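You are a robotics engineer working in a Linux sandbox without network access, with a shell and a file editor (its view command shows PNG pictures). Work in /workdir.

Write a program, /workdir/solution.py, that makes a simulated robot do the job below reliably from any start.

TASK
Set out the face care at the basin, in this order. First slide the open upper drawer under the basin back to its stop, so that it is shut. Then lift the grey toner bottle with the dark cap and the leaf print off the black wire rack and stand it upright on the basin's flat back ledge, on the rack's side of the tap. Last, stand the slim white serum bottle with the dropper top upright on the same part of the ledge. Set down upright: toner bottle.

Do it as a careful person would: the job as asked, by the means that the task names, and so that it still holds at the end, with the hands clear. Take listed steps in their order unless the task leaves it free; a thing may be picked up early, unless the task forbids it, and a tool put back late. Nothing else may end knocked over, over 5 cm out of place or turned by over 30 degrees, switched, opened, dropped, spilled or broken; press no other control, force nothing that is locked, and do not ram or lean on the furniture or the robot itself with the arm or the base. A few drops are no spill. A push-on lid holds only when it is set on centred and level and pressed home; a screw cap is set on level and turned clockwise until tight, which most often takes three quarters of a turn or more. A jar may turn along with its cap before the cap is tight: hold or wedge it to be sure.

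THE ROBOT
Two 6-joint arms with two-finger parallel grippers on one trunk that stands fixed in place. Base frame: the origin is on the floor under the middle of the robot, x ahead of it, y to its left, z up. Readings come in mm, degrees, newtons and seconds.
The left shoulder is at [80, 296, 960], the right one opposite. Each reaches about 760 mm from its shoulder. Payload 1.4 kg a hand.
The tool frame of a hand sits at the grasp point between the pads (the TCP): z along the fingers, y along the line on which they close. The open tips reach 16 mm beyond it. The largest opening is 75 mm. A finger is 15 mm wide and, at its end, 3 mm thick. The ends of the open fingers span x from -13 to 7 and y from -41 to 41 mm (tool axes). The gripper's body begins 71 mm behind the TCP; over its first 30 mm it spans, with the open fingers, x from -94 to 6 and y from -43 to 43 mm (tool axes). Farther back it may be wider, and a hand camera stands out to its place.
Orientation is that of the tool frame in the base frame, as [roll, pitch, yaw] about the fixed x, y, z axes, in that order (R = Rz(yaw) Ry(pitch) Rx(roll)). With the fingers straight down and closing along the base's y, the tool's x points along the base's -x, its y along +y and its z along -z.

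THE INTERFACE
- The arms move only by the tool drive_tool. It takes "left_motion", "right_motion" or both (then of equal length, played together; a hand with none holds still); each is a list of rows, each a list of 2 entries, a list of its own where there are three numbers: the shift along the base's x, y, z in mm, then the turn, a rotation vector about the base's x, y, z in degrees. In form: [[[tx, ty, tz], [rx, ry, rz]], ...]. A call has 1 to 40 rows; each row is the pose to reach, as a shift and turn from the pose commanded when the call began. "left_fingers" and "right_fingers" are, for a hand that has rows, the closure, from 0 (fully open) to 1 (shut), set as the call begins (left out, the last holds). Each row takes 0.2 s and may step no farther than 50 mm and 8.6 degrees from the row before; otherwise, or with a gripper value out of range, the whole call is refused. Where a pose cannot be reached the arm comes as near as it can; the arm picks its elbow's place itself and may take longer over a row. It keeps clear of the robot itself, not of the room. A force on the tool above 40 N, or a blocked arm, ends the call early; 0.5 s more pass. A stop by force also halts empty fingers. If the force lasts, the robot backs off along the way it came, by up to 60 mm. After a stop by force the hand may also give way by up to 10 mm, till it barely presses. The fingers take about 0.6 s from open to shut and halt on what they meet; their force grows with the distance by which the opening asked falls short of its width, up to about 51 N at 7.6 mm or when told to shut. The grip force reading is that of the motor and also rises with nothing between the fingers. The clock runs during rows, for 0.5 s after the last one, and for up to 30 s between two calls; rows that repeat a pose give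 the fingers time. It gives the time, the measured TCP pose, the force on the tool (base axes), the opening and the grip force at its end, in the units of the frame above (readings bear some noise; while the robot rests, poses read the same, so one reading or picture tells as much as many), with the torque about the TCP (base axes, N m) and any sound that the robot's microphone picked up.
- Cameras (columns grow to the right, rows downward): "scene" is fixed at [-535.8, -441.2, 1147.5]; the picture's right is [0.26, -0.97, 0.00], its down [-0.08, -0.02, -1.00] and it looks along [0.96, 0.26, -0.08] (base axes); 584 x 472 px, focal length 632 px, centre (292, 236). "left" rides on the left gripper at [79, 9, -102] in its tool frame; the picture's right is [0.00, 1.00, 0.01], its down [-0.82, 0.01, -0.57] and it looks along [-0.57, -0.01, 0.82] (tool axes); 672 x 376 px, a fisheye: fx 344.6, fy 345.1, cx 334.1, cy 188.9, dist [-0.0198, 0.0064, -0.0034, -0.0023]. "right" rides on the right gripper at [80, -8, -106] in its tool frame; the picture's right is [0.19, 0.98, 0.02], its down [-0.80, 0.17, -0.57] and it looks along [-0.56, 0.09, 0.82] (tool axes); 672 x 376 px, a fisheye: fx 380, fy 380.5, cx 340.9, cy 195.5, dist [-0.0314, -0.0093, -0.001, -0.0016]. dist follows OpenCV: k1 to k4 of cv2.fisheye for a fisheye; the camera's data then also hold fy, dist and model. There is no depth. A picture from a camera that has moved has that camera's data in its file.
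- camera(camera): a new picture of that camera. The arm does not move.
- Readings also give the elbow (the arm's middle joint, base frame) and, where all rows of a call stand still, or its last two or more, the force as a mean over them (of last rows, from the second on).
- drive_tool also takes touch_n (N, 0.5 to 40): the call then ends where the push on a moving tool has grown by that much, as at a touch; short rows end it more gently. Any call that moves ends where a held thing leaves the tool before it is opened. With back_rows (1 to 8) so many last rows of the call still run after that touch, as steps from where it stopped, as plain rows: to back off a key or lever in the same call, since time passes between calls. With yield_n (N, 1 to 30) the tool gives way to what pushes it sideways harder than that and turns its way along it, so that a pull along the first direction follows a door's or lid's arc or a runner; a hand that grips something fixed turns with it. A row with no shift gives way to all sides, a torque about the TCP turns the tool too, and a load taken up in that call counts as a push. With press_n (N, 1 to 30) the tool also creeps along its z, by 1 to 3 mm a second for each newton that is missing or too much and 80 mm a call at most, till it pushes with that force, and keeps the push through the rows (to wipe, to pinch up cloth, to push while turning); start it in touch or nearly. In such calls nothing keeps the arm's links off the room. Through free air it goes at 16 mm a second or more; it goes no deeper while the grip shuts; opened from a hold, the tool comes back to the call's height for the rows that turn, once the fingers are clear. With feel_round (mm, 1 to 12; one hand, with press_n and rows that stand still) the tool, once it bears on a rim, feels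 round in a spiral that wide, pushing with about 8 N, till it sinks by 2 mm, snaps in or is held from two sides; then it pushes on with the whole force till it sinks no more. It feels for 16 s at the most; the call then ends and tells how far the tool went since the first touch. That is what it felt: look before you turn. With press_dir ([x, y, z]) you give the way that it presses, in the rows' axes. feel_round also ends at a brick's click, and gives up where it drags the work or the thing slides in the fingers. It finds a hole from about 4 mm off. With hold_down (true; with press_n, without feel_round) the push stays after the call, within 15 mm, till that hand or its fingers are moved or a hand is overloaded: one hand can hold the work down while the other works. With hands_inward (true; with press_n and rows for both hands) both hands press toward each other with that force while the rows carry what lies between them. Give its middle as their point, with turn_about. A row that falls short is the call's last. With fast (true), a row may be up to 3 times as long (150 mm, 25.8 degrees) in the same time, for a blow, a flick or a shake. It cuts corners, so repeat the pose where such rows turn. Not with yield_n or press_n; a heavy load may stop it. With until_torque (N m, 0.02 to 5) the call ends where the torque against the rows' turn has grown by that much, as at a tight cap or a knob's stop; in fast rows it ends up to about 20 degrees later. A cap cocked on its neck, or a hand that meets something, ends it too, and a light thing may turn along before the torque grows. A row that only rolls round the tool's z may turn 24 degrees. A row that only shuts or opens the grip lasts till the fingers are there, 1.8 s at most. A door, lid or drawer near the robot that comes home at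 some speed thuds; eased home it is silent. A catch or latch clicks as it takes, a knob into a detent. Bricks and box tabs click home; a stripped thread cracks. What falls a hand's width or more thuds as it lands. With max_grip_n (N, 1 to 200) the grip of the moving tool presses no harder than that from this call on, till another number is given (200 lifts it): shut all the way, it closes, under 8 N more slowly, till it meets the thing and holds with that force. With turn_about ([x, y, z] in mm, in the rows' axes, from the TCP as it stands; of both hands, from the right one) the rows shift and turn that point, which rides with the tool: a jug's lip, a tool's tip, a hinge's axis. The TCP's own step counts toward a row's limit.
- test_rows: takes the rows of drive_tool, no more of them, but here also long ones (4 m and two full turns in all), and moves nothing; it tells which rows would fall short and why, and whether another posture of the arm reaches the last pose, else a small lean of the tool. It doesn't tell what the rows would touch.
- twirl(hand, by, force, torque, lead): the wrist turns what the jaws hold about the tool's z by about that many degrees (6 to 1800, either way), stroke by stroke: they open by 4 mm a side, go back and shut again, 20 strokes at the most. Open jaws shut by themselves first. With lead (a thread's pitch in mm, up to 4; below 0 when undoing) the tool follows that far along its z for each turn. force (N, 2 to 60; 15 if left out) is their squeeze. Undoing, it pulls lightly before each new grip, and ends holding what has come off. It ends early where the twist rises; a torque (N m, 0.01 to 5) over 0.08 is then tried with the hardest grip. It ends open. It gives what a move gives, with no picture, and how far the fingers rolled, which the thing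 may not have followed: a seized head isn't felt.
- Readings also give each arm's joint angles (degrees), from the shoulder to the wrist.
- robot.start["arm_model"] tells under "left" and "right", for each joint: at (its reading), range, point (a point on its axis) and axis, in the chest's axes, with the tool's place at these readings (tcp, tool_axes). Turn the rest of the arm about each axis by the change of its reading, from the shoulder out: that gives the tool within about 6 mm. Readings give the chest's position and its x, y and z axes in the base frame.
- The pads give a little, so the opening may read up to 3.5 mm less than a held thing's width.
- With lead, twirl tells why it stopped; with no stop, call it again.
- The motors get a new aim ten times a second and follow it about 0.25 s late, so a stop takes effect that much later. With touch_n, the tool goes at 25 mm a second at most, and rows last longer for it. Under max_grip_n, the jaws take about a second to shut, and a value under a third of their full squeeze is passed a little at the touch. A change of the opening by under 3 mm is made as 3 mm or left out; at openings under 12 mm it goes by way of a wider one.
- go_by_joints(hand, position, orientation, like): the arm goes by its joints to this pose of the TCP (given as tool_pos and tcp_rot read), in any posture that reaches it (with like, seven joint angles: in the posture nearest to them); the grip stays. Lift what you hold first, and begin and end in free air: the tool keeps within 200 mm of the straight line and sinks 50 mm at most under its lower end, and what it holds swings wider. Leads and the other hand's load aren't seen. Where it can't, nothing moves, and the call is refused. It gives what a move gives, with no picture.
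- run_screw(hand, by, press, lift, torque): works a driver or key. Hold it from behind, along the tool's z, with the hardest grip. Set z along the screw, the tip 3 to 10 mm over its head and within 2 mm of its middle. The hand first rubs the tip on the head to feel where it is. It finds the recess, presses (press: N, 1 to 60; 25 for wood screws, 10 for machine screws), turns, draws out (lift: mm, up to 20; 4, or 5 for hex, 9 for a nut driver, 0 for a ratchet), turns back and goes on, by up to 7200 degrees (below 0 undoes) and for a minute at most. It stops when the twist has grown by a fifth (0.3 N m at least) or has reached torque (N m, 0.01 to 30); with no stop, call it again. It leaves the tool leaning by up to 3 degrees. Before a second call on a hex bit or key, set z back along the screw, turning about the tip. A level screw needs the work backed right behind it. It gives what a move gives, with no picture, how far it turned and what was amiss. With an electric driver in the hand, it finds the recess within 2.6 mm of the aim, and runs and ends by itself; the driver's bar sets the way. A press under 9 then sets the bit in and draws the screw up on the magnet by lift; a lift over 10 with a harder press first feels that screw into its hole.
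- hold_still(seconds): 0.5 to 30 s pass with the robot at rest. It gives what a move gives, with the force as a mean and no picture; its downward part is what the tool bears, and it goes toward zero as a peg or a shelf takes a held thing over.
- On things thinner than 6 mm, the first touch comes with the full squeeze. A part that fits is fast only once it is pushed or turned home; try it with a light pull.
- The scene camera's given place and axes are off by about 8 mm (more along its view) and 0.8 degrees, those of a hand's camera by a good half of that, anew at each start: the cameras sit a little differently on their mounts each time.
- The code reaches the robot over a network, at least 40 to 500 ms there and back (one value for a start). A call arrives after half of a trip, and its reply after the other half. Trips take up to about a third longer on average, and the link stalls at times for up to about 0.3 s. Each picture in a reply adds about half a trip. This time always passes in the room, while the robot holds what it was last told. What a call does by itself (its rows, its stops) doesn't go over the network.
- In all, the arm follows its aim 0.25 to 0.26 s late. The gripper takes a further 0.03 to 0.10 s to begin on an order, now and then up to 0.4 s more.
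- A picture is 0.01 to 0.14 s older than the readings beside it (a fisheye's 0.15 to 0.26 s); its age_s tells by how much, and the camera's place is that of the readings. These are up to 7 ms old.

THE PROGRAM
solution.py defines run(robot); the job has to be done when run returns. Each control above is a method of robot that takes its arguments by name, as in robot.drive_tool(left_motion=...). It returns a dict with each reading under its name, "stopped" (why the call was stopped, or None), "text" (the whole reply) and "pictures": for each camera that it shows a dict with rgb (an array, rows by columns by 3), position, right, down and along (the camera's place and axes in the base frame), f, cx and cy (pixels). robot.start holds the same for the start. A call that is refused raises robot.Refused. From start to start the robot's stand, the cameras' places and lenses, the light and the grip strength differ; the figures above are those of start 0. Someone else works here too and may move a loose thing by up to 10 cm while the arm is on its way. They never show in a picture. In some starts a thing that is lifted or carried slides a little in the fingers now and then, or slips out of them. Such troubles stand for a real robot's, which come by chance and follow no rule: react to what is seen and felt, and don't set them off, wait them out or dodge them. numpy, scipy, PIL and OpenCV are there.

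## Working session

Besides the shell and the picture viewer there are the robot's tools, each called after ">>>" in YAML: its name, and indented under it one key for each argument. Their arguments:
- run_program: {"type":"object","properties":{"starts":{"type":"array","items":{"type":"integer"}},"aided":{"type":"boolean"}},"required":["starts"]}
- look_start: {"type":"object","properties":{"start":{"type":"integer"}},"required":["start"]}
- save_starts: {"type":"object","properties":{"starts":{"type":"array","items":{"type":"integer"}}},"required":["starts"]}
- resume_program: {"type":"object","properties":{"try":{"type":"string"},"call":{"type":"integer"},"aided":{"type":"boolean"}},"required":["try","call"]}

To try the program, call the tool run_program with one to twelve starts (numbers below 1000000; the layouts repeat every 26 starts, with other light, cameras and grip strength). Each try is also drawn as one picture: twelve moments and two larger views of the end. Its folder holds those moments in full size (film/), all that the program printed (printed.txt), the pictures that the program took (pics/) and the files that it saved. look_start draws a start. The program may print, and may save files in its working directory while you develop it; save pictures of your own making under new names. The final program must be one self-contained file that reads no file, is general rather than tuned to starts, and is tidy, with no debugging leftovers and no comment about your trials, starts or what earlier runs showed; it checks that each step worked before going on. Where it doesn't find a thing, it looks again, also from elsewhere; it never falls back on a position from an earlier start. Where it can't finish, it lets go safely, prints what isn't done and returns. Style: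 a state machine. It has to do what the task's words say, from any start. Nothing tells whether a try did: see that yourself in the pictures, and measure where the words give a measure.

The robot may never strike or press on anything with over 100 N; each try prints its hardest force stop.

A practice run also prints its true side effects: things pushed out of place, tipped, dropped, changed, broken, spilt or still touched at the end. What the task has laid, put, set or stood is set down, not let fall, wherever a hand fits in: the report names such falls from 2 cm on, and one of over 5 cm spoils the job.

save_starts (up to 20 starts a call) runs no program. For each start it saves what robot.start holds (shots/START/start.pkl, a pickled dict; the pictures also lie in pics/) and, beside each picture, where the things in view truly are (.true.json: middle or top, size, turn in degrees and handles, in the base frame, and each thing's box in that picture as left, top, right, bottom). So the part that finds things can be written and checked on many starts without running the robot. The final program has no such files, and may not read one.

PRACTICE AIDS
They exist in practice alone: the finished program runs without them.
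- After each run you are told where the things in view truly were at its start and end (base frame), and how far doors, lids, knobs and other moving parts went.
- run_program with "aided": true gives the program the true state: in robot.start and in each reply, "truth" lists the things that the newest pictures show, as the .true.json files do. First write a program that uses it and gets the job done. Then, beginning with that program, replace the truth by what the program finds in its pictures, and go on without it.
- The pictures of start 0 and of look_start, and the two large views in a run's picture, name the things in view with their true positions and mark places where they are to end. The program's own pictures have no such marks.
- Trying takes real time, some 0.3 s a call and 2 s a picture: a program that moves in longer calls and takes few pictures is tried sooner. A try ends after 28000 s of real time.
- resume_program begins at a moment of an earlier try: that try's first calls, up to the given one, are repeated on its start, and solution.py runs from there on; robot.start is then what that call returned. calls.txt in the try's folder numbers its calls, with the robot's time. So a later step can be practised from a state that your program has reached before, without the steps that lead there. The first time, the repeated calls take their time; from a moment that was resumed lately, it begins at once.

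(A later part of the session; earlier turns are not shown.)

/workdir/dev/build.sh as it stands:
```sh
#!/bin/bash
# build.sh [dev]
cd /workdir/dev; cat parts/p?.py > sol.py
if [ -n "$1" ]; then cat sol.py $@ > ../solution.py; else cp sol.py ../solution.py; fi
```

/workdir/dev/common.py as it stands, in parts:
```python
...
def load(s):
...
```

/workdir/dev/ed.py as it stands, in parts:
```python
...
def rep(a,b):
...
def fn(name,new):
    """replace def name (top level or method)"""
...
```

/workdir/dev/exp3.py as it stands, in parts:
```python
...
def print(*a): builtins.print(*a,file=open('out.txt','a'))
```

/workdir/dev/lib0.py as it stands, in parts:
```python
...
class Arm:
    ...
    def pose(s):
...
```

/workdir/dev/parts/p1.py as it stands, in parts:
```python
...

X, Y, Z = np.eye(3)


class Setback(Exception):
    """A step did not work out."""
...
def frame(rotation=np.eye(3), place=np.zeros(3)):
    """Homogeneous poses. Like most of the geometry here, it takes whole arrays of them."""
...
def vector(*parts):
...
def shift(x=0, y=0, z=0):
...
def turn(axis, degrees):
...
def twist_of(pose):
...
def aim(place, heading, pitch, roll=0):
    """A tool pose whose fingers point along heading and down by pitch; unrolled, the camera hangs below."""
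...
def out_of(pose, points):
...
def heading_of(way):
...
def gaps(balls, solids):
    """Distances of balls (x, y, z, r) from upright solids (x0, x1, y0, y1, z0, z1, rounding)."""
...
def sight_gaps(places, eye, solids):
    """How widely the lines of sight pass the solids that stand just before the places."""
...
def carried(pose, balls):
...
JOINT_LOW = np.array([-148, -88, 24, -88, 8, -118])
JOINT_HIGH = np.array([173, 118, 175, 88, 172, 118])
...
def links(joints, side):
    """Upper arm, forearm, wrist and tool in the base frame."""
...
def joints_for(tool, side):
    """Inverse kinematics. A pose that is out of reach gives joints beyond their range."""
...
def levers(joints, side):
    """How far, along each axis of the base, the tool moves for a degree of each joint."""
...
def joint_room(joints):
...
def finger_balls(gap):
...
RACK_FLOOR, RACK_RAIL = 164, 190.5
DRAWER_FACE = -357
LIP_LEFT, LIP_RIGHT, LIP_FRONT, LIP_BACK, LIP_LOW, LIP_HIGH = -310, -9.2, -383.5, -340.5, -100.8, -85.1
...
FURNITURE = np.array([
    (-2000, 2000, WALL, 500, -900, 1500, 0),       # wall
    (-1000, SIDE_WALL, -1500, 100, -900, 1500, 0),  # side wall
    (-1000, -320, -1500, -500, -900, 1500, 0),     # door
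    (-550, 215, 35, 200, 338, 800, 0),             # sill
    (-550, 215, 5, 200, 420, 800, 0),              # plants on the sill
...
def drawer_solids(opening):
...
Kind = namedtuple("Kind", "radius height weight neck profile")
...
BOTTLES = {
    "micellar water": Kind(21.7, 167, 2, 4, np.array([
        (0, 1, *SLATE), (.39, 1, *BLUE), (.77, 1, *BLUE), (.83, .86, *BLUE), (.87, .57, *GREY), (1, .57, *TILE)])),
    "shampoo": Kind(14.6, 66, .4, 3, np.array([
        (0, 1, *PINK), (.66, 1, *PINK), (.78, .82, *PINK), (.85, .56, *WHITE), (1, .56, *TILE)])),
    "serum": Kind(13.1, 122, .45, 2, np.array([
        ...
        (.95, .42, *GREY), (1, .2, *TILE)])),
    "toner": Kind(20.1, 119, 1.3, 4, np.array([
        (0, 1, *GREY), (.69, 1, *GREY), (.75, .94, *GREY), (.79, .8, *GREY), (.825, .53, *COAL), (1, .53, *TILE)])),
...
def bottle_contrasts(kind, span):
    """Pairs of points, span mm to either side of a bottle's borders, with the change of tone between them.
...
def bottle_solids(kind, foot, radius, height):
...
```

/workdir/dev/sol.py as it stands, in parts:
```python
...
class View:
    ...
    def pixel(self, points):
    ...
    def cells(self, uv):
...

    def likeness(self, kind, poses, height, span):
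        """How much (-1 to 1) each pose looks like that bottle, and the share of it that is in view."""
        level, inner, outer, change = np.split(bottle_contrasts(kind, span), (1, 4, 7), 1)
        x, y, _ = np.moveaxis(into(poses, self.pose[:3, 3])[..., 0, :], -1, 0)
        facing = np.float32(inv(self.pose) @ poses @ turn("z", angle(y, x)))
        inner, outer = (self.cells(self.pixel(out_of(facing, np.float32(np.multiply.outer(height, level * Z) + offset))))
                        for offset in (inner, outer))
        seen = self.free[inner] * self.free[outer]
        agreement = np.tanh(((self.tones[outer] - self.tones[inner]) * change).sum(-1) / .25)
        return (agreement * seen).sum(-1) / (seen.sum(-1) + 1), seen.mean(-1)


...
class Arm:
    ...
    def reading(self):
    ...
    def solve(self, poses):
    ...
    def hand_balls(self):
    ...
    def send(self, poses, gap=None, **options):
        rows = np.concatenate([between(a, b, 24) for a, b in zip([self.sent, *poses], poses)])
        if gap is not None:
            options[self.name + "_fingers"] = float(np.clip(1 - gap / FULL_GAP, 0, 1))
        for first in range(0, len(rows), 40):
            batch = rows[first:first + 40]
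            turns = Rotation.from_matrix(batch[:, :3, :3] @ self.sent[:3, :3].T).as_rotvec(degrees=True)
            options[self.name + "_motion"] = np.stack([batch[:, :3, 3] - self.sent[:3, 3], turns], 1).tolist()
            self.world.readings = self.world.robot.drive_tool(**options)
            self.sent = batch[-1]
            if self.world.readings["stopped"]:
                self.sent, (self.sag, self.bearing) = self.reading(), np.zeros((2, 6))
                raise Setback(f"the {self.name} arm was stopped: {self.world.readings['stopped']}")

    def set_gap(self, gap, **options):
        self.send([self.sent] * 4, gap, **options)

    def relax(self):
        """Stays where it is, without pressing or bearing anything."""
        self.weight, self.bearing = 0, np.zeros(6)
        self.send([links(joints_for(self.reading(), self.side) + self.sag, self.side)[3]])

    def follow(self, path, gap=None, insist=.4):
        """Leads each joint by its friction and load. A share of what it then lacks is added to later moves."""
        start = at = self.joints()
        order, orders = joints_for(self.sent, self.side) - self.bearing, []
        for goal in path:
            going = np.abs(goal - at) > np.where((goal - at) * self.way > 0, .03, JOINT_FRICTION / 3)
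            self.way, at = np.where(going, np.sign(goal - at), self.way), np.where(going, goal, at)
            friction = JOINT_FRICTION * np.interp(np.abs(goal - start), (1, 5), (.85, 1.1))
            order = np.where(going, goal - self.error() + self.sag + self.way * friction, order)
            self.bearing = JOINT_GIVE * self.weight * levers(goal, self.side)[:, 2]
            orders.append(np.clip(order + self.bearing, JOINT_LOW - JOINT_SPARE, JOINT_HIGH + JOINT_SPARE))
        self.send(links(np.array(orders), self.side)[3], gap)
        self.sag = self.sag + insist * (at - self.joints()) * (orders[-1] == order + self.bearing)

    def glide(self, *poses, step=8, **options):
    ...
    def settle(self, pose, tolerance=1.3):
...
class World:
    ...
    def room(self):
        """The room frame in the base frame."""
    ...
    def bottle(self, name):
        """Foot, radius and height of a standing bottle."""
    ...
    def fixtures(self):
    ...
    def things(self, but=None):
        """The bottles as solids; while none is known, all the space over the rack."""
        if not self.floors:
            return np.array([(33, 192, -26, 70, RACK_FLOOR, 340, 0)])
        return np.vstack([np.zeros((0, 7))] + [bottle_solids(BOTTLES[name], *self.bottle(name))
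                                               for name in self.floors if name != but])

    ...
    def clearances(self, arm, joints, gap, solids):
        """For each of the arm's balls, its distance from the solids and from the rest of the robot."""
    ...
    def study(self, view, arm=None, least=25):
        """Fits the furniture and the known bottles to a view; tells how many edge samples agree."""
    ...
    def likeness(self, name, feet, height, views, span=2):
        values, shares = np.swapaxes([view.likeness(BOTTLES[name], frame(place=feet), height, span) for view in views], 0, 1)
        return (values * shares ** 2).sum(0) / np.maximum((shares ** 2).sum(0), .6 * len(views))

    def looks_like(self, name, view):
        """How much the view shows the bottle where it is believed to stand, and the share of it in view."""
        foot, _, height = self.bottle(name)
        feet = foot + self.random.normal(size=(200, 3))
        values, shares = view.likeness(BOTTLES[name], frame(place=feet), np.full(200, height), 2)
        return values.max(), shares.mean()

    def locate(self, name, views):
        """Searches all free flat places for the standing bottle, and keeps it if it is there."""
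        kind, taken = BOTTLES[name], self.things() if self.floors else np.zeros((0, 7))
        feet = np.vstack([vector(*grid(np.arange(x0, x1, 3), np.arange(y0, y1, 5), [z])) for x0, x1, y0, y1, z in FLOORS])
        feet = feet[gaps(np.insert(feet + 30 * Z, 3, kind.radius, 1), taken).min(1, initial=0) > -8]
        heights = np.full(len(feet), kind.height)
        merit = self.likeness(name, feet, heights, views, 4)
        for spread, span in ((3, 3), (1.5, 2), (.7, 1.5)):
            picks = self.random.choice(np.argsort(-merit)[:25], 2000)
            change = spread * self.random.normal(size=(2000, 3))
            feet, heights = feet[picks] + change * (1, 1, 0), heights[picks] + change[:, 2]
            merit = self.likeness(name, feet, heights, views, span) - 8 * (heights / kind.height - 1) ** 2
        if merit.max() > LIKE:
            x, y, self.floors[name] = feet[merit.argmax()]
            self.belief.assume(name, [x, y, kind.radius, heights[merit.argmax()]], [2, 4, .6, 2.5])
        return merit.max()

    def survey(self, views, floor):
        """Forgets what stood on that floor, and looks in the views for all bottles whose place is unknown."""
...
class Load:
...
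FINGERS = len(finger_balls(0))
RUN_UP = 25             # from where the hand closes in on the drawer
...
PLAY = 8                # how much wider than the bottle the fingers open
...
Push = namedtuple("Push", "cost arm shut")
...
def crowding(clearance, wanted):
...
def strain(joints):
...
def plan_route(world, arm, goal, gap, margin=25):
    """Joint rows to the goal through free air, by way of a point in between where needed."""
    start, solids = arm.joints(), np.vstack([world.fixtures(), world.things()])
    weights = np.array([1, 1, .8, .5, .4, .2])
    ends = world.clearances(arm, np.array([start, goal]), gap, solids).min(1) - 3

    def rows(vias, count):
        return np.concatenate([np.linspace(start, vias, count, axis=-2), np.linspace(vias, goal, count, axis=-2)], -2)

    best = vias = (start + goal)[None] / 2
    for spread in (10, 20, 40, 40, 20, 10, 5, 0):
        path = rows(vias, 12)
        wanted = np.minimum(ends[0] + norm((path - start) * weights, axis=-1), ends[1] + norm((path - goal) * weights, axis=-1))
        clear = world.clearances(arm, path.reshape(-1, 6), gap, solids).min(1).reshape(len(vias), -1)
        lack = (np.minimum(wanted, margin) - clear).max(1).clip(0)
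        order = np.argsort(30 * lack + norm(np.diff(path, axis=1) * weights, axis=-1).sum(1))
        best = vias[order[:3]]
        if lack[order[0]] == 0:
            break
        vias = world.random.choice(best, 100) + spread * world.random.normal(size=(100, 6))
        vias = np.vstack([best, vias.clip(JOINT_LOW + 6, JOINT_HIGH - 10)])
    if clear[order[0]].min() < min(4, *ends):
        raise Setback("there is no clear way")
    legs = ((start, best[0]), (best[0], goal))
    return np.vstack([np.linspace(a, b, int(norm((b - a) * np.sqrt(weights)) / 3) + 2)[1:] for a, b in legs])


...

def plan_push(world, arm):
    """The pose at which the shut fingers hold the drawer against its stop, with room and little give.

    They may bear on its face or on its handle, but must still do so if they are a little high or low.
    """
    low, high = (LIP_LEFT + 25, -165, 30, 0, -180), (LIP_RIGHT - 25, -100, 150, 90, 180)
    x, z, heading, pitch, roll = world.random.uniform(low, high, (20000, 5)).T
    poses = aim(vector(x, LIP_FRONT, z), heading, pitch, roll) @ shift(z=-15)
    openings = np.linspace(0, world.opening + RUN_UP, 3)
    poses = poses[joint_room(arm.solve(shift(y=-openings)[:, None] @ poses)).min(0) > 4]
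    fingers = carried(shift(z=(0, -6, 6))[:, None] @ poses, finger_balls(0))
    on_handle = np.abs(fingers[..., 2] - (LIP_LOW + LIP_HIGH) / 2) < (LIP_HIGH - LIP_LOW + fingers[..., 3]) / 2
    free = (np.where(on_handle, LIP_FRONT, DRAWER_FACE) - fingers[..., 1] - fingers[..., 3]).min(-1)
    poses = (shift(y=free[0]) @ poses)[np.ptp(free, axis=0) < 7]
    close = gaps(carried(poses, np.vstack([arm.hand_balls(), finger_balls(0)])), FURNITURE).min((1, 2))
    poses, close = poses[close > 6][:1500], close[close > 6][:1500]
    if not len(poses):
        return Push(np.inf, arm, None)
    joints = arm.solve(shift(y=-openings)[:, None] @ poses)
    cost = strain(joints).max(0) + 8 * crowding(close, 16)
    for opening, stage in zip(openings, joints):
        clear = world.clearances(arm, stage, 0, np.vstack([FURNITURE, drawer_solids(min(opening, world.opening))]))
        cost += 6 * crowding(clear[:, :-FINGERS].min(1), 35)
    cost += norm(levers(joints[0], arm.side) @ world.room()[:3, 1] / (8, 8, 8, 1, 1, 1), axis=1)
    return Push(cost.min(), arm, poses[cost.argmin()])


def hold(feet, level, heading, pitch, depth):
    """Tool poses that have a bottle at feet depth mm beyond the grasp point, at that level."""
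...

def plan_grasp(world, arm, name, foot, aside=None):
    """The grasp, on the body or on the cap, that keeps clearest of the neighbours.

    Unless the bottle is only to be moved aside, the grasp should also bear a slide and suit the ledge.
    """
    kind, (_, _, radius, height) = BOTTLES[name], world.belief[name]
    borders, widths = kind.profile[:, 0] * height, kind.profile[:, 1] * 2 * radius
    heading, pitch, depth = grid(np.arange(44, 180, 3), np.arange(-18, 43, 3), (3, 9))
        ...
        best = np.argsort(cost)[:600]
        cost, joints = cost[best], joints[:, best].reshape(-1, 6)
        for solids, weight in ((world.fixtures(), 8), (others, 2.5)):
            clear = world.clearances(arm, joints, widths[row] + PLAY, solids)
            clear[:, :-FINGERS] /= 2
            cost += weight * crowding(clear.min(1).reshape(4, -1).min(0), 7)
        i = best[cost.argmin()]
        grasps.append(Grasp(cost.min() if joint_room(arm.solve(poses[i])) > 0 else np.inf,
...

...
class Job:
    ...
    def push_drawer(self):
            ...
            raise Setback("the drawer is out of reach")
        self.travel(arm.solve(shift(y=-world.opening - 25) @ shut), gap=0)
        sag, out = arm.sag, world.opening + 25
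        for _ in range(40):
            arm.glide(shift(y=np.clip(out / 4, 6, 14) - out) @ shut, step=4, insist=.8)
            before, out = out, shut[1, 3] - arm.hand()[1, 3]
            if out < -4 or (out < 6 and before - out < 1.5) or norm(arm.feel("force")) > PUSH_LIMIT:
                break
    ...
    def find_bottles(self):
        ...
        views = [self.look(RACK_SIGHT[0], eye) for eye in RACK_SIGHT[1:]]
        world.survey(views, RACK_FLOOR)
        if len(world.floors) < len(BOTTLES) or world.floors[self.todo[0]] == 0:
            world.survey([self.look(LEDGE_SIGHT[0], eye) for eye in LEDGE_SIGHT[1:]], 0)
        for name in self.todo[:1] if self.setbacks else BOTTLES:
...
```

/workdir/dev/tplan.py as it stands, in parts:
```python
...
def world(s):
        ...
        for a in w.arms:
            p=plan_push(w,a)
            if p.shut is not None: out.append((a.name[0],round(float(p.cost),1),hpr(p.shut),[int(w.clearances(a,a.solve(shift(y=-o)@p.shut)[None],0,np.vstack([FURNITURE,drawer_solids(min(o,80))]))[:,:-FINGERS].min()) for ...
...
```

```bash
cd /workdir/dev && cat > /tmp/e.py <<'E'
from ed import *
rep('''            self.sent = batch[-1]
            if self.world.readings["stopped"]:
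                self.sent, (self.sag, self.bearing) = self.reading(), np.zeros((2, 6))
                raise Setback(f"the {self.name} arm was stopped: {self.world.readings['stopped']}")
''','''            self.sent = batch[-1]
            if reply["stopped"] or "out of reach" in reply["text"]:
                self.sent, (self.sag, self.bearing) = self.reading(), np.zeros((2, 6))
                break
        if reply["stopped"]:
            raise Setback(f"the {self.name} arm was stopped: {reply['stopped']}")
''')
rep("            self.world.readings = self.world.robot.drive_tool(**options)","            reply = self.world.readings = self.world.robot.drive_tool(**options)")
rep("joints_for(self.reading(), self.side) + self.sag, self.side)","joints_for(self.reading(), self.side), self.side)")
rep("        self.weight, self.bearing = 0, np.zeros(6)\n","        self.weight, (self.sag, self.bearing) = 0, np.zeros((2, 6))\n")
rep('''        self.sag = self.sag + insist * (at - self.joints()) * (orders[-1] == order + self.bearing)
''','''        miss = twist_of(inv(links(at, self.side)[3]) @ links(self.joints(), self.side)[3])
        if norm(miss[:3]) > 45 or norm(miss[3:]) > 15:
            raise Setback(f"the {self.name} arm has not got where it was sent")
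        self.sag = np.clip(self.sag + insist * (at - self.joints()) * (orders[-1] == order + self.bearing), -5, 5)
''')
rep("path = rows(vias, 12)","path = rows(vias, 18)")
rep('"toner": Kind(20.1, 119, 1.3,','"toner": Kind(20.1, 119, 1.1,')
rep("-world.opening - 25) @ shut","-world.opening - RUN_UP) @ shut")
rep("        sag, out = arm.sag, world.opening + 25\n","        arm.settle(shift(y=-world.opening - RUN_UP) @ shut, 3)\n        sag, out = arm.sag, world.opening + RUN_UP\n")
fn('plan_push(','''
def plan_push(world, arm):
    """The pose at which the shut fingers hold the drawer against its stop, with room and little give.

    They may bear on its face or on its handle, but must still do so if they are somewhat off.
    """
    x, z, heading, pitch, roll = world.random.uniform((-380, -165, 30, 0, -180), (65, -98, 150, 90, 180), (30000, 5)).T
    poses = aim(vector(x, LIP_FRONT, z), heading, pitch, roll) @ shift(z=-15)
    openings = np.linspace(0, world.opening + RUN_UP, 3)
    poses = poses[joint_room(arm.solve(shift(y=-openings)[:, None] @ poses)).min(0) > 4]
    errors = shift(x=(0, -15, -15, 15, 15), z=(0, -10, 10, -10, 10))[:, None]
    x, y, z, r = np.moveaxis(carried(errors @ poses, finger_balls(0)), -1, 0)
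    on_handle = (LIP_LOW - r / 2 < z) & (z < LIP_HIGH + r / 2) & (LIP_LEFT - r < x) & (x < LIP_RIGHT + r)
    free = (np.where(on_handle, LIP_FRONT, DRAWER_FACE) - y - r).min(-1)
    poses = (shift(y=free[0]) @ poses)[np.ptp(free, axis=0) < 10]
    close = gaps(carried(poses, np.vstack([arm.hand_balls(), finger_balls(0)])), FURNITURE).min((1, 2))
    poses, close = poses[close > 6][:1500], close[close > 6][:1500]
    if not len(poses):
        return Push(np.inf, arm, None)
    joints = arm.solve(shift(y=-openings)[:, None] @ poses)
    cost = strain(joints).max(0) + 8 * crowding(close, 16)
    for opening, stage in zip(openings, joints):
        clear = world.clearances(arm, stage, 0, np.vstack([FURNITURE, drawer_solids(min(opening, world.opening))]))
        cost += 6 * crowding(clear[:, :-FINGERS].min(1), 35)
    cost += norm(levers(joints[0], arm.side) @ world.room()[:3, 1] / (8, 8, 8, 1, 1, 1), axis=1)
    return Push(cost.min(), arm, poses[cost.argmin()])
''')
rep('''        cost, joints = cost[best], joints[:, best].reshape(-1, 6)
        for solids, weight in ((world.fixtures(), 8), (others, 2.5)):
            clear = world.clearances(arm, joints, widths[row] + PLAY, solids)
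            clear[:, :-FINGERS] /= 2
            cost += weight * crowding(clear.min(1).reshape(4, -1).min(0), 7)
''','''        cost = cost[best] + squeeze(world, arm, joints[:, best], widths[row] + PLAY, name).max(0)
''')
rep('''def plan_grasp(''','''def squeeze(world, arm, joints, gap, name):
    """What it costs to come near the furniture and the other bottles; light ones must not be touched."""
    def nearest(clear):
        return np.minimum(clear[..., :-FINGERS].min(-1) / 2, clear[..., -FINGERS:].min(-1))

    cost = 8 * crowding(nearest(np.array([world.clearances(arm, stage, gap, world.fixtures()) for stage in joints])), 7)
    balls = carried(inv(world.room()), arm.balls(joints, gap))
    for other in set(world.floors) - {name}:
        clear = nearest(gaps(balls, bottle_solids(BOTTLES[other], *world.bottle(other))).min(-1))
        cost += 2.5 * crowding(clear, 7) + 2 * np.maximum(0, -clear) / BOTTLES[other].weight ** 2
    return cost


def plan_grasp(''')
E
python3 - <<'E'
import sys; sys.path.insert(0,'/workdir/dev'); exec(open('/tmp/e.py').read())
E
./build.sh; (python3 tplan.py push > /tmp/push.txt &) ; python3 tplan2.py 9 19 0 3 17 15; sleep 20; cat /tmp/push.txt
```

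```text
9 | (31.9) 18.9 l111 h101 p-15 c-8,8 [-20   0] 11.9 l66 h98 p-15 c0,7 > 53,9 h130 lift30 b4 a3 j7 | 7.0 l44 h89 p6 c6,10 > 19,-25 h138 lift53 b11 a8 j22
19 | (34.4) 21.4 l107 h101 p-12 c-9,12 [-22   0] 10.5 l63 h98 p-15 c0,4 > 52,0 h138 lift43 b6 a7 j5 | (15.6) 2.2 l83 h77 p6 c1,25 [ 6 -8] 9.6 l44 h83 p12 c6,8 > 9,-25 h138 lift48 b15 a4 j19
0 | (4.4) 0.2 l108 h74 p18 c5,9 [-20   0] 0.2 l48 h86 p21 c10,12 > -52,0 h82 lift46 b7 a18 j23 | 0.9 l44 h68 p18 c7,6 > 10,-12 h74 lift48 b16 a11 j20
3 | (6.7) 3.4 l107 h80 p-12 c0,10 [-20   2] 2.0 l47 h89 p0 c5,8 > 53,-18 h130 lift45 b6 a15 j19 | 4.6 l44 h83 p12 c3,9 > -60,-25 h106 lift58 b11 a7 j15
17 | (11.0) 5.8 l106 h86 p-15 c-1,13 [-22   2] 2.8 l46 h92 p0 c3,7 > 53,-18 h130 lift41 b6 a13 j7 | 5.0 l44 h89 p12 c4,9 > -50,-25 h106 lift49 b11 a6 j15
15 | (5.6) 0.9 l107 h68 p15 c3,7 [-20   0] 0.2 l47 h83 p21 c8,11 > -53,0 h90 lift47 b7 a16 j23 | (4.5) 0.9 l86 h80 p3 c3,13 [  0 -18] 0.9 l44 h71 p18 c6,6 > 9,-12 h74 lift58 b15 a11 j18
0 ('r', 3.8, [-95, -393, -88, 125, 71, -121], [21, 35]) ('l', 2.6, [-151, -397, -93, 77, 39, -110], [43, 40]) 1
1 ('r', 1.4, [53, -374, -115, 91, 23, 178], [49, 50]) ('l', 3.7, [-39, -397, -97, 124, 13, -35], [17, 38]) 1
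2 ('r', 1.6, [48, -373, -119, 89, 28, 178], [45, 42]) ('l', 2.0, [-222, -400, -95, 104, 14, -20], [50, 44]) 1
3 ('r', 2.2, [-23, -398, -93, 120, 24, -46], [49, 50]) ('l', 1.8, [-118, -399, -91, 79, 29, -124], [49, 49]) 1
4 ('r', 5.1, [-50, -396, -97, 136, 10, -6], [32, 13]) ('l', 1.5, [-36, -399, -92, 84, 24, -118], [49, 48]) 1
5 ('r', 1.9, [-115, -398, -95, 86, 45, -170], [48, 36]) ('l', 2.7, [-177, -391, -113, 69, 21, 1], [30, 48]) 1
6 ('r', 1.8, [-92, -399, -94, 116, 32, -155], [50, 32]) ('l', 2.0, [-178, -373, -123, 86, 13, -113], [33, 37]) 1
7 ('r', 1.4, [-68, -399, -93, 106, 33, 180], [48, 50]) ('l', 2.1, [61, -373, -113, 75, 13, 68], [31, 43]) 0
8 ('r', 1.6, [-22, -399, -94, 94, 37, -144], [50, 45]) ('l', 2.1, [-114, -401, -95, 69, 16, -72], [36, 49]) 1
9 ('r', 1.9, [62, -373, -105, 104, 24, -127], [46, 32]) ('l', 1.7, [-140, -400, -99, 80, 12, 4], [49, 49]) 1
10 ('r', 3.0, [-34, -393, -86, 101, 73, -177], [28, 45]) ('l', 1.8, [-118, -399, -91, 79, 29, -124], [48, 49]) 1
11 ('r', 3.9, [-179, -394, -88, 148, 56, -135], [23, 44]) ('l', 2.1, [-111, -398, -93, 62, 28, -145], [40, 36]) 1
12 ('r', 1.9, [-112, -399, -89, 105, 39, -177], [39, 50]) ('l', 2.2, [-170, -401, -102, 75, 19, -13], [44, 49]) 1
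13 ('r', 2.8, [-24, -397, -93, 98, 53, -131], [34, 24]) ('l', 2.3, [-118, -399, -91, 79, 29, -124], [48, 33]) 1
14 ('r', 1.5, [-22, -399, -94, 94, 37, -144], [49, 49]) ('l', 1.9, [-140, -400, -99, 80, 12, 4], [50, 49]) 1
15 ('r', 13.1, [-232, -378, -128, 124, 34, -40], [12, 1]) ('l', 6.1, [-207, -394, -85, 110, 63, -96], [17, 26]) 1
16 ('r', 5.5, [-65, -392, -94, 150, 58, -141], [19, 23]) ('l', 1.5, [-118, -399, -91, 79, 29, -124], [48, 49]) 1
17 ('r', 1.6, [48, -373, -119, 89, 28, 178], [44, 38]) ('l', 2.1, [-114, -401, -95, 69, 16, -72], [36, 49]) 1
18 ('r', 1.8, [-92, -399, -94, 116, 32, -155], [50, 32]) ('l', 2.0, [-118, -399, -91, 79, 29, -124], [49, 48]) 1
19 ('r', 1.8, [56, -373, -108, 101, 26, -144], [44, 44]) ('l', 1.9, [-118, -399, -91, 79, 29, -124], [49, 48]) 1
20 ('r', 3.2, [-184, -373, -133, 121, 24, -150], [25, 26]) ('l', 2.3, [-118, -399, -91, 79, 29, -124], [48, 41]) 1
21 ('r', 3.0, [-40, -393, -93, 127, 60, -159], [29, 39]) ('l', 1.7, [-118, -399, -91, 79, 29, -124], [48, 49]) 1
22 ('r', 5.3, [-103, -393, -87, 138, 69, -149], [20, 18]) ('l', 2.1, [-170, -401, -102, 75, 19, -13], [44, 37]) 1
23 ('r', 1.8, [-159, -399, -93, 91, 38, -164], [50, 32]) ('l', 2.9, [-205, -400, -94, 94, 30, -38], [36, 31]) 1
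24 ('r', 5.4, [-42, -392, -95, 77, 73, 179], [24, 16]) ('l', 2.2, [-111, -398, -93, 62, 28, -145], [40, 38]) 1
25 ('r', 2.0, [-245, -398, -91, 118, 40, -146], [36, 34]) ('l', 2.8, [-151, -397, -93, 77, 39, -110], [43, 36]) 1
```

```bash
cd /workdir/dev && cat > /tmp/x.py <<'E'
import sys; sys.path.insert(0,'/workdir/dev')
from tplan import *
for s in (9,19,17,3):
    w=world(s); w.opening=0; a=w.arms[0]; B=inv(w.room())
    print(s,'shoulders',out_of(B,np.array([(60,-300,960),(60,300,960)])).ravel(),'heading',heading_of(B[:,0]).round(),{n[:3]:w.belief[n] for n in w.floors})
    if s in (9,19):
        f,r,h=w.bottle('toner'); H=np.arange(84,112,3)
        print('     ',H)
        for p in (-24,-18,-12,-6,0):
            P=hold(f,.825*h+10.5,H,p,9); J=a.solve(P)
            print(p,'room',joint_room(J).round().astype(int),'j',np.minimum(J-JOINT_LOW,JOINT_HIGH-J).argmin(1),'clear',w.clearances(a,J,29,w.things('toner')).min(1).round().astype(int))
        print(J[4])
d,t=c.load(9); print([ (j['range']) for j in d['arm_model']['right']['joints']] if 'joints' in d['arm_model']['right'] else d['arm_model']['right'])
E
python3 /tmp/x.py | cut -c1-400
```

```text
9 shoulders [ 541. -515.  117.  107. -929.  117.] heading 134.0 {'ton': array([ 85.,  41.,  20., 122.]), 'ser': array([163.,  -5.,  13., 118.]), 'mic': array([127.,  26.,  22., 167.]), 'sha': array([61., -2., 15., 66.])}
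      [ 84  87  90  93  96  99 102 105 108 111]
-24 room [-18 -15 -11   6  15  21  26  30  33  35] j [2 2 2 2 2 2 2 2 2 2] clear [ -8 -11  -5  -4  -6  -8 -10 -12 -13 -15]
-18 room [-17 -14 -11   8  16  22  26  29  32  35] j [2 2 2 2 2 2 2 2 2 2] clear [ -6  -9  -3  -4  -5  -7  -9 -11 -13 -15]
-12 room [-18 -14 -12   3  12  18  23  27  30  32] j [2 2 2 2 2 2 2 2 2 2] clear [ -6 -12  -5  -4  -5  -7  -8 -10 -13 -15]
-6 room [-20 -17 -14 -12   0  10  16  20  23  26] j [2 2 2 2 2 2 2 2 2 2] clear [ -4  -5 -12  -7  -5  -7  -8 -10 -12 -14]
0 room [-25 -22 -19 -17 -14 -12  -4   6  12  16] j [2 2 2 2 2 2 2 2 2 2] clear [  3  -1  -6  -7 -13  -9  -8 -10 -12 -14]
[  5.  68.  10.  12. 133.  -0.]
19 shoulders [ 518. -534.  107.   67. -929.  107.] heading 131.0 {'ton': array([ 87.,  42.,  20., 118.]), 'ser': array([162.,   6.,  13., 120.]), 'mic': array([127.,  26.,  22., 167.]), 'sha': array([61., -2., 15., 66.])}
      [ 84  87  90  93  96  99 102 105 108 111]
-24 room [-16 -12   2  13  19  24  28  31  34  36] j [2 2 2 2 2 2 2 2 2 2] clear [-12  -7  -5  -6  -8 -10 -12 -14 -15 -17]
-18 room [-15 -12   4  13  19  24  28  31  33  36] j [2 2 2 2 2 2 2 2 2 2] clear [-13  -6  -5  -6  -7  -9 -11 -13 -15 -17]
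-12 room [-16 -13  -6   8  15  20  24  28  30  32] j [2 2 2 2 2 2 2 2 2 2] clear [-13  -9  -4  -6  -7  -9 -10 -12 -14 -16]
-6 room [-18 -16 -13 -11   5  12  17  21  24  26] j [2 2 2 2 2 2 2 2 2 2] clear [ -5 -13 -11  -6  -7  -9 -10 -12 -14 -16]
0 room [-23 -21 -18 -16 -13 -11   0   8  12  16] j [2 2 2 2 2 2 2 2 2 2] clear [ -1  -6  -7 -14 -12 -10 -10 -11 -14 -16]
[  5.  67.  11.  13. 130.  -0.]
17 shoulders [ 456. -552.  108.    1. -943.  108.] heading 131.0 {'ton': array([ 86.,  41.,  20., 116.]), 'ser': array([163.,  -3.,  13., 120.]), 'mic': array([127.,  26.,  22., 167.]), 'sha': array([61., -2., 15., 66.])}
3 shoulders [ 503. -464.  106.   79. -888.  106.] heading 135.0 {'ton': array([ 85.,  41.,  20., 118.]), 'ser': array([165.,   1.,  12., 120.]), 'mic': array([127.,  26.,  22., 167.]), 'sha': array([61., -2., 15., 66.])}
{'at': [0.17, 26.59, 0.0, 93.34, 59.93, 90.31, -0.3], 'range': [[-148.0, 173.0], [-88.0, 118.0], [0.0, 0.0], [2.0, 175.0], [-88.0, 88.0], [2.0, 178.0], [-118.0, 118.0]], 'point': [[60.0, -300.0, -40.9], [80.0, -299.9, 0.0], [80.0, -299.9, 0.0], [198.1, -299.6, 236.1], [440.4, -298.8, 165.9], [480.1, -298.7, 92.0], [440.7, -299.0, 56.6]], 'axis': [[0.0, 0.0, 1.0], [-0.003, 1.0, 0.0], [0.0, 0.0, 0.0
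```

```bash
cd /workdir/dev && python3 - <<'E'
from ed import *
rep("if out < -4 or (out < 6","if out < LIP_FRONT - DRAWER_FACE or (out < 6")
rep("        world.survey(views, RACK_FLOOR)\n","        world.survey(views, RACK_FLOOR)\n        world.study(views[-1], self.arm)\n")
fn('likeness(self, kind','''
    def likeness(self, kind, feet, heights, span, screens=NOTHING):
        """How much (-1 to 1) that bottle seems to stand on each of the feet, and the share of it in view."""
        level, inner, outer, change = np.split(bottle_contrasts(kind, span), (1, 4, 7), 1)
        eye = self.pose[:3, 3]
        facing = np.float32(inv(self.pose) @ frame(place=feet) @ turn("z", heading_of((eye - feet).T)))
        inner, outer = (out_of(facing, np.float32(np.multiply.outer(heights, level * Z) + offset))
                        for offset in (inner, outer))
        bare = sight_gaps(out_of(self.pose, outer[0]), eye, screens) > 0
        inner, outer = self.cells(self.pixel(inner)), self.cells(self.pixel(outer))
        seen = self.free[inner] * self.free[outer] * bare
        agreement = np.tanh(((self.tones[outer] - self.tones[inner]) * change).sum(-1) / .25)
        return (agreement * seen).sum(-1) / (seen.sum(-1) + 1), seen.mean(-1)
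''')
rep("X, Y, Z = np.eye(3)\n","X, Y, Z = np.eye(3)\nNOTHING = np.zeros((0, 7))\n")
rep("view.likeness(BOTTLES[name], frame(place=feet), height, span)","view.likeness(BOTTLES[name], feet, height, span)")
rep('''        feet = foot + self.random.normal(size=(200, 3))
        values, shares = view.likeness(BOTTLES[name], frame(place=feet), np.full(200, height), 2)''','''        feet = foot + self.random.normal(size=(200, 3))
        values, shares = view.likeness(BOTTLES[name], feet, np.full(200, height), 2, self.things(but=name))''')
rep("np.vstack([np.zeros((0, 7))] + [bottle_solids(BOTTLES[name], *self.bottle(name))\n                                               for","np.vstack([NOTHING] + [bottle_solids(BOTTLES[name], *self.bottle(name))\n                                      for")
rep("if self.floors else np.zeros((0, 7))","if self.floors else NOTHING")
E
./build.sh tail.py && python3 -c "import sol"
```

```text
(no output)
```

>>> run_program:
  starts: [26,3,15,16]
  aided: true

```text
start 26: the program ran to its end; ended at 297 s after 130 calls; force stops 0; side effects: none; picture: runs/012_start26/film.png
truly, at the start (base frame, mm): upper vanity drawer middle [488.0, -54.0, 599.0], slid to 80.0 (shut 0.0, open 290.0); face toner bottle middle [536.0, -504.0, 1071.0], turned -159.0 degrees; basin ledge top [573.0, -417.0, 847.0], turned -139.0 degrees; face serum bottle middle [443.0, -533.0, 1073.0], turned -152.0 degrees; door handle middle [419.0, 340.0, 1017.0], turned to -0.0 degrees (shut 0.0, open 40.0); pothos vine middle [362.0, -546.0, 834.0], turned to 0.0 degrees (shut -25.0, open 25.0); travel shampoo bottle middle [525.0, -455.0, 1045.0], turned -129.0 degrees; basin plug middle [606.0, -192.0, 785.0], slid to -0.0 (shut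 0.0, open 18.0); oak door middle [268.0, 580.0, 995.0], turned to 9.0 degrees (shut 0.0, open 100.0); hand cream tube middle [480.0, -291.0, 603.0], turned -140.0 degrees; self tan tube middle [288.0, -398.0, 625.0], turned -164.0 degrees; hair oil bottle pump middle [221.0, -498.0, 707.0], slid to -0.0 (shut 0.0, open 14.0); micellar water bottle middle [493.0, -524.0, 1096.0], turned -159.0 degrees; roll-on middle [522.0, -256.0, 596.0], turned -163.0 degrees; face toner bottle middle [226.0, -315.0, 621.0], turned -169.0 degrees; basin mixer collar middle [706.0, -303.0, 959.0], turned to 90.0 degrees (shut 0.0, open 90.0)
truly, at the end (base frame, mm): upper vanity drawer middle [540.0, -114.0, 599.0], slid to -0.0 (shut 0.0, open 290.0); face toner bottle middle [615.0, -381.0, 907.0], turned -160.0 degrees; basin ledge top [573.0, -417.0, 847.0], turned -139.0 degrees; face serum bottle middle [567.0, -423.0, 909.0], turned -148.0 degrees; door handle middle [419.0, 340.0, 1017.0], turned to -0.0 degrees (shut 0.0, open 40.0); travel shampoo bottle middle [525.0, -455.0, 1045.0], turned -129.0 degrees; micellar water bottle middle [493.0, -524.0, 1096.0], turned -159.0 degrees; pothos vine middle [364.0, -546.0, 1102.0], turned to 0.0 degrees (shut -25.0, open 25.0); pothos vine middle [362.0, -546.0, 834.0], turned to 0.0 degrees (shut -25.0, open 25.0); basin mixer collar middle [706.0, -303.0, 959.0], turned to 90.0 degrees (shut 0.0, open 90.0); basin tap lever middle [708.0, -300.0, 986.0], turned to -0.0 degrees (shut 0.0, open 25.0); oak door middle [268.0, 580.0, 995.0], turned to 9.0 degrees (shut 0.0, open 100.0); basin plug middle [606.0, -192.0, 785.0], slid to -0.0 (shut 0.0, open 18.0); sea shell middle [662.0, -446.0, 1229.0], turned -178.0 degrees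; votive candle middle [548.0, -565.0, 1241.0], turned 176.0 degrees; hair oil bottle pump middle [221.0, -498.0, 707.0], slid to -0.0 (shut 0.0, open 14.0)
truly, parts that move: upper vanity drawer slides from 0 (shut) to 290 (open) mm: 80 at the start, -0 to 80 on the way, -0 at the end; door handle turns from 0 (shut) to 40 (open) degrees: -0 at the start, -0 to -0 on the way, -0 at the end; pothos vine turns from -25 (shut) to 25 (open) degrees: 0 at the start, 0 to 0 on the way, 0 at the end; basin plug slides from 0 (shut) to 18 (open) mm: -0 at the start, -0 to -0 on the way, -0 at the end; oak door turns from 0 (shut) to 100 (open) degrees: 9 at the start, 9 to 9 on the way, 9 at the end; hair oil bottle pump slides from 0 (shut) to 14 (open) mm: -0 at the start, -0 to -0 on the way, -0 at the end; basin mixer collar turns from 0 (shut) to 90 (open) degrees: 90 at the start, 90 to 90 on the way, 90 at the end; pothos vine turns from -25 (shut) to 25 (open) degrees: 0 at the start, 0 to 0 on the way, 0 at the end
approach: the toner is no longer where it was
The job is done.

start 3: the program ran to its end; ended at 292 s after 144 calls; force stops 0; side effects: none; picture: runs/012_start3/film.png
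truly, at the start (base frame, mm): upper vanity drawer middle [634.0, 84.0, 605.0], slid to 80.0 (shut 0.0, open 290.0); face toner bottle middle [713.0, -361.0, 1076.0], turned -155.0 degrees; basin ledge top [744.0, -272.0, 854.0], turned -135.0 degrees; face serum bottle middle [628.0, -390.0, 1078.0], turned -158.0 degrees; hair oil bottle pump middle [398.0, -378.0, 714.0], slid to -0.0 (shut 0.0, open 14.0); pothos vine middle [542.0, -416.0, 841.0], turned to 0.0 degrees (shut -25.0, open 25.0); face cleanser bottle pump middle [332.0, -330.0, 706.0], slid to -0.0 (shut 0.0, open 14.0); door handle middle [537.0, 472.0, 1024.0], turned to -0.0 degrees (shut 0.0, open 40.0); self tan tube middle [459.0, -273.0, 642.0], turned -160.0 degrees; hair mask jar middle [360.0, -259.0, 614.0], turned -165.0 degrees; hair oil pump bottle middle [399.0, -382.0, 620.0], turned -175.0 degrees; face cleanser pump bottle middle [334.0, -335.0, 616.0], turned -165.0 degrees; mascara middle [437.0, -344.0, 606.0], turned -135.0 degrees; face toner bottle middle [390.0, -195.0, 630.0], turned -165.0 degrees; pothos vine middle [544.0, -416.0, 1109.0], turned to 0.0 degrees (shut -25.0, open 25.0); hand cream tube middle [253.0, -331.0, 610.0], turned -165.0 degrees
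truly, at the end (base frame, mm): upper vanity drawer middle [690.0, 28.0, 605.0], slid to -0.0 (shut 0.0, open 290.0); face toner bottle middle [695.0, -297.0, 912.0], turned -114.0 degrees; basin ledge top [744.0, -272.0, 854.0], turned -135.0 degrees; face serum bottle middle [769.0, -213.0, 914.0], turned -133.0 degrees; travel shampoo bottle middle [698.0, -311.0, 1051.0], turned -102.0 degrees; basin tap lever middle [870.0, -147.0, 993.0], turned to -0.0 degrees (shut 0.0, open 25.0); basin mixer collar middle [869.0, -149.0, 966.0], turned to 90.0 degrees (shut 0.0, open 90.0); door handle middle [537.0, 472.0, 1024.0], turned to -0.0 degrees (shut 0.0, open 40.0); basin plug middle [761.0, -45.0, 792.0], slid to -0.0 (shut 0.0, open 18.0); micellar water bottle middle [672.0, -385.0, 1101.0], turned -155.0 degrees; pothos vine middle [544.0, -416.0, 1109.0], turned to 0.0 degrees (shut -25.0, open 25.0); sea shell middle [843.0, -280.0, 1236.0], turned 163.0 degrees; pothos vine middle [542.0, -416.0, 841.0], turned to 0.0 degrees (shut -25.0, open 25.0); votive candle middle [727.0, -415.0, 1248.0], turned -106.0 degrees; potted fern middle [805.0, -345.0, 1318.0], turned -145.0 degrees; marble tumbler middle [918.0, -235.0, 1274.0], turned -144.0 degrees
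truly, parts that move: upper vanity drawer slides from 0 (shut) to 290 (open) mm: 80 at the start, 0 to 80 on the way, -0 at the end; hair oil bottle pump slides from 0 (shut) to 14 (open) mm: -0 at the start, -0 to -0 on the way, -0 at the end; pothos vine turns from -25 (shut) to 25 (open) degrees: 0 at the start, 0 to 0 on the way, 0 at the end; face cleanser bottle pump slides from 0 (shut) to 14 (open) mm: -0 at the start, -0 to -0 on the way, -0 at the end; door handle turns from 0 (shut) to 40 (open) degrees: -0 at the start, -0 to -0 on the way, -0 at the end; pothos vine turns from -25 (shut) to 25 (open) degrees: 0 at the start, 0 to 0 on the way, 0 at the end; basin tap lever turns from 0 (shut) to 25 (open) degrees: -0 at the start, -0 to -0 on the way, -0 at the end; pothos vine turns from -25 (shut) to 25 (open) degrees: -0 at the start, -0 to -0 on the way, -0 at the end
grip: the toner is not squarely in the fingers
The job is done.

start 15: the program ran to its end; ended at 316 s after 145 calls; force stops 1, the hardest at 43 N; side effects: none; picture: runs/012_start15/film.png
truly, at the start (base frame, mm): upper vanity drawer middle [418.0, 38.0, 611.0], slid to 80.0 (shut 0.0, open 290.0); face toner bottle middle [549.0, -397.0, 1083.0], turned -148.0 degrees; basin ledge top [569.0, -304.0, 859.0], turned -128.0 degrees; face serum bottle middle [475.0, -446.0, 1087.0], turned -163.0 degrees; pothos vine middle [385.0, -469.0, 846.0], turned to 0.0 degrees (shut -25.0, open 25.0); hair oil bottle pump middle [237.0, -448.0, 720.0], slid to -0.0 (shut 0.0, open 14.0); face cleanser bottle pump middle [166.0, -408.0, 712.0], slid to -0.0 (shut 0.0, open 14.0); self tan tube middle [285.0, -336.0, 647.0], turned -153.0 degrees; door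 handle middle [278.0, 412.0, 1030.0], turned to -0.0 degrees (shut 0.0, open 40.0); face toner bottle middle [209.0, -267.0, 631.0], turned -158.0 degrees; travel shampoo bottle middle [530.0, -349.0, 1056.0], turned -109.0 degrees; hair mask jar middle [185.0, -334.0, 617.0], turned -158.0 degrees; mascara middle [272.0, -410.0, 614.0], turned -128.0 degrees; pothos vine middle [387.0, -469.0, 1114.0], turned to 0.0 degrees (shut -25.0, open 25.0); hair oil pump bottle middle [238.0, -452.0, 626.0], turned -168.0 degrees; micellar water bottle middle [508.0, -418.0, 1108.0], turned -147.0 degrees
truly, at the end (base frame, mm): upper vanity drawer middle [481.0, -12.0, 611.0], slid to 0.0 (shut 0.0, open 290.0); face toner bottle middle [606.0, -263.0, 918.0], turned -138.0 degrees; basin ledge top [569.0, -304.0, 859.0], turned -128.0 degrees; face serum bottle middle [562.0, -312.0, 922.0], turned -160.0 degrees; travel shampoo bottle middle [530.0, -349.0, 1056.0], turned -109.0 degrees; basin mixer collar middle [679.0, -167.0, 971.0], turned to 90.0 degrees (shut 0.0, open 90.0); basin tap lever middle [680.0, -164.0, 998.0], turned to -0.0 degrees (shut 0.0, open 25.0); basin plug middle [560.0, -76.0, 798.0], slid to -0.0 (shut 0.0, open 18.0); micellar water bottle middle [508.0, -418.0, 1108.0], turned -147.0 degrees; door handle middle [278.0, 412.0, 1030.0], turned to -0.0 degrees (shut 0.0, open 40.0); pothos vine middle [385.0, -469.0, 846.0], turned to 0.0 degrees (shut -25.0, open 25.0); pothos vine middle [387.0, -469.0, 1114.0], turned to 0.0 degrees (shut -25.0, open 25.0); sea shell middle [685.0, -318.0, 1241.0], turned 175.0 degrees; marble tumbler middle [732.0, -254.0, 1279.0], turned -128.0 degrees; electric toothbrush middle [743.0, -247.0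, 1340.0], turned -128.0 degrees; votive candle middle [642.0, -476.0, 1254.0], turned -163.0 degrees
truly, parts that move: upper vanity drawer slides from 0 (shut) to 290 (open) mm: 80 at the start, 0 to 80 on the way, 0 at the end; pothos vine turns from -25 (shut) to 25 (open) degrees: 0 at the start, 0 to 0 on the way, 0 at the end; hair oil bottle pump slides from 0 (shut) to 14 (open) mm: -0 at the start, -0 to -0 on the way, -0 at the end; face cleanser bottle pump slides from 0 (shut) to 14 (open) mm: -0 at the start, -0 to -0 on the way, -0 at the end; door handle turns from 0 (shut) to 40 (open) degrees: -0 at the start, -0 to -0 on the way, -0 at the end; pothos vine turns from -25 (shut) to 25 (open) degrees: 0 at the start, 0 to 0 on the way, 0 at the end; basin plug slides from 0 (shut) to 18 (open) mm: -0 at the start, -0 to -0 on the way, -0 at the end; basin tap lever turns from 0 (shut) to 25 (open) degrees: -0 at the start, -0 to -0 on the way, -0 at the end
push_drawer: the left arm was stopped: stopped in row 4 (left hand): the force on the tool passed its limit at 43 N (the readings are from after the stop); the commanded pose is now the measured one
The job is done.

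start 16: the program ran to its end; ended at 257 s after 120 calls; force stops 0; side effects: none; picture: runs/012_start16/film.png
truly, at the start (base frame, mm): upper vanity drawer middle [556.0, 198.0, 594.0], slid to 80.0 (shut 0.0, open 290.0); face toner bottle middle [651.0, -244.0, 1064.0], turned -153.0 degrees; basin ledge top [679.0, -154.0, 842.0], turned -133.0 degrees; face serum bottle middle [570.0, -285.0, 1069.0], turned -150.0 degrees; pothos vine middle [481.0, -304.0, 829.0], turned to 0.0 degrees (shut -25.0, open 25.0); hair oil bottle pump middle [337.0, -271.0, 703.0], slid to -0.0 (shut 0.0, open 14.0); face cleanser bottle pump middle [269.0, -226.0, 695.0], slid to -0.0 (shut 0.0, open 14.0); pothos vine middle [484.0, -304.0, 1097.0], turned to 0.0 degrees (shut -25.0, open 25.0); hair oil pump bottle middle [337.0, -276.0, 609.0], turned -173.0 degrees; face cleanser pump bottle middle [270.0, -230.0, 605.0], turned -163.0 degrees; toothpaste tube middle [200.0, -343.0, 618.0], turned 157.0 degrees; mascara middle [374.0, -236.0, 597.0], turned -133.0 degrees; door handle middle [447.0, 583.0, 1013.0], turned to -0.0 degrees (shut 0.0, open 40.0); self tan tube middle [393.0, -164.0, 628.0], turned -158.0 degrees; hair mask jar middle [294.0, -154.0, 603.0], turned -163.0 degrees; lipstick middle [255.0, -372.0, 576.0], turned -133.0 degrees
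truly, at the end (base frame, mm): upper vanity drawer middle [615.0, 144.0, 594.0], slid to -0.0 (shut 0.0, open 290.0); face toner bottle middle [703.0, -115.0, 900.0], turned -145.0 degrees; basin ledge top [679.0, -154.0, 842.0], turned -133.0 degrees; face serum bottle middle [621.0, -179.0, 905.0], turned -105.0 degrees; travel shampoo bottle middle [632.0, -196.0, 1040.0], turned -170.0 degrees; micellar water bottle middle [608.0, -267.0, 1090.0], turned -146.0 degrees; pothos vine middle [484.0, -304.0, 1097.0], turned to 0.0 degrees (shut -25.0, open 25.0); basin mixer collar middle [799.0, -27.0, 954.0], turned to 90.0 degrees (shut 0.0, open 90.0); pothos vine middle [481.0, -304.0, 829.0], turned to 0.0 degrees (shut -25.0, open 25.0); basin tap lever middle [800.0, -24.0, 981.0], turned to -0.0 degrees (shut 0.0, open 25.0); basin plug middle [688.0, 73.0, 781.0], slid to -0.0 (shut 0.0, open 18.0); door handle middle [447.0, 583.0, 1013.0], turned to -0.0 degrees (shut 0.0, open 40.0); sea shell middle [766.0, -172.0, 1224.0], turned -165.0 degrees; hair oil bottle pump middle [337.0, -271.0, 703.0], slid to -0.0 (shut 0.0, open 14.0); self tan tube middle [393.0, -164.0, 628.0], turned -158.0 degrees; face cleanser bottle pump middle [269.0, -226.0, 695.0], slid to -0.0 (shut 0.0, open 14.0)
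truly, parts that move: upper vanity drawer slides from 0 (shut) to 290 (open) mm: 80 at the start, -0 to 80 on the way, -0 at the end; pothos vine turns from -25 (shut) to 25 (open) degrees: 0 at the start, 0 to 0 on the way, 0 at the end; hair oil bottle pump slides from 0 (shut) to 14 (open) mm: -0 at the start, -0 to -0 on the way, -0 at the end; face cleanser bottle pump slides from 0 (shut) to 14 (open) mm: -0 at the start, -0 to -0 on the way, -0 at the end; pothos vine turns from -25 (shut) to 25 (open) degrees: 0 at the start, 0 to 0 on the way, 0 at the end; door handle turns from 0 (shut) to 40 (open) degrees: -0 at the start, -0 to -0 on the way, -0 at the end; basin plug slides from 0 (shut) to 18 (open) mm: -0 at the start, -0 to -0 on the way, -0 at the end; basin tap lever turns from 0 (shut) to 25 (open) degrees: -0 at the start, -0 to -0 on the way, -0 at the end
The job is done.
```

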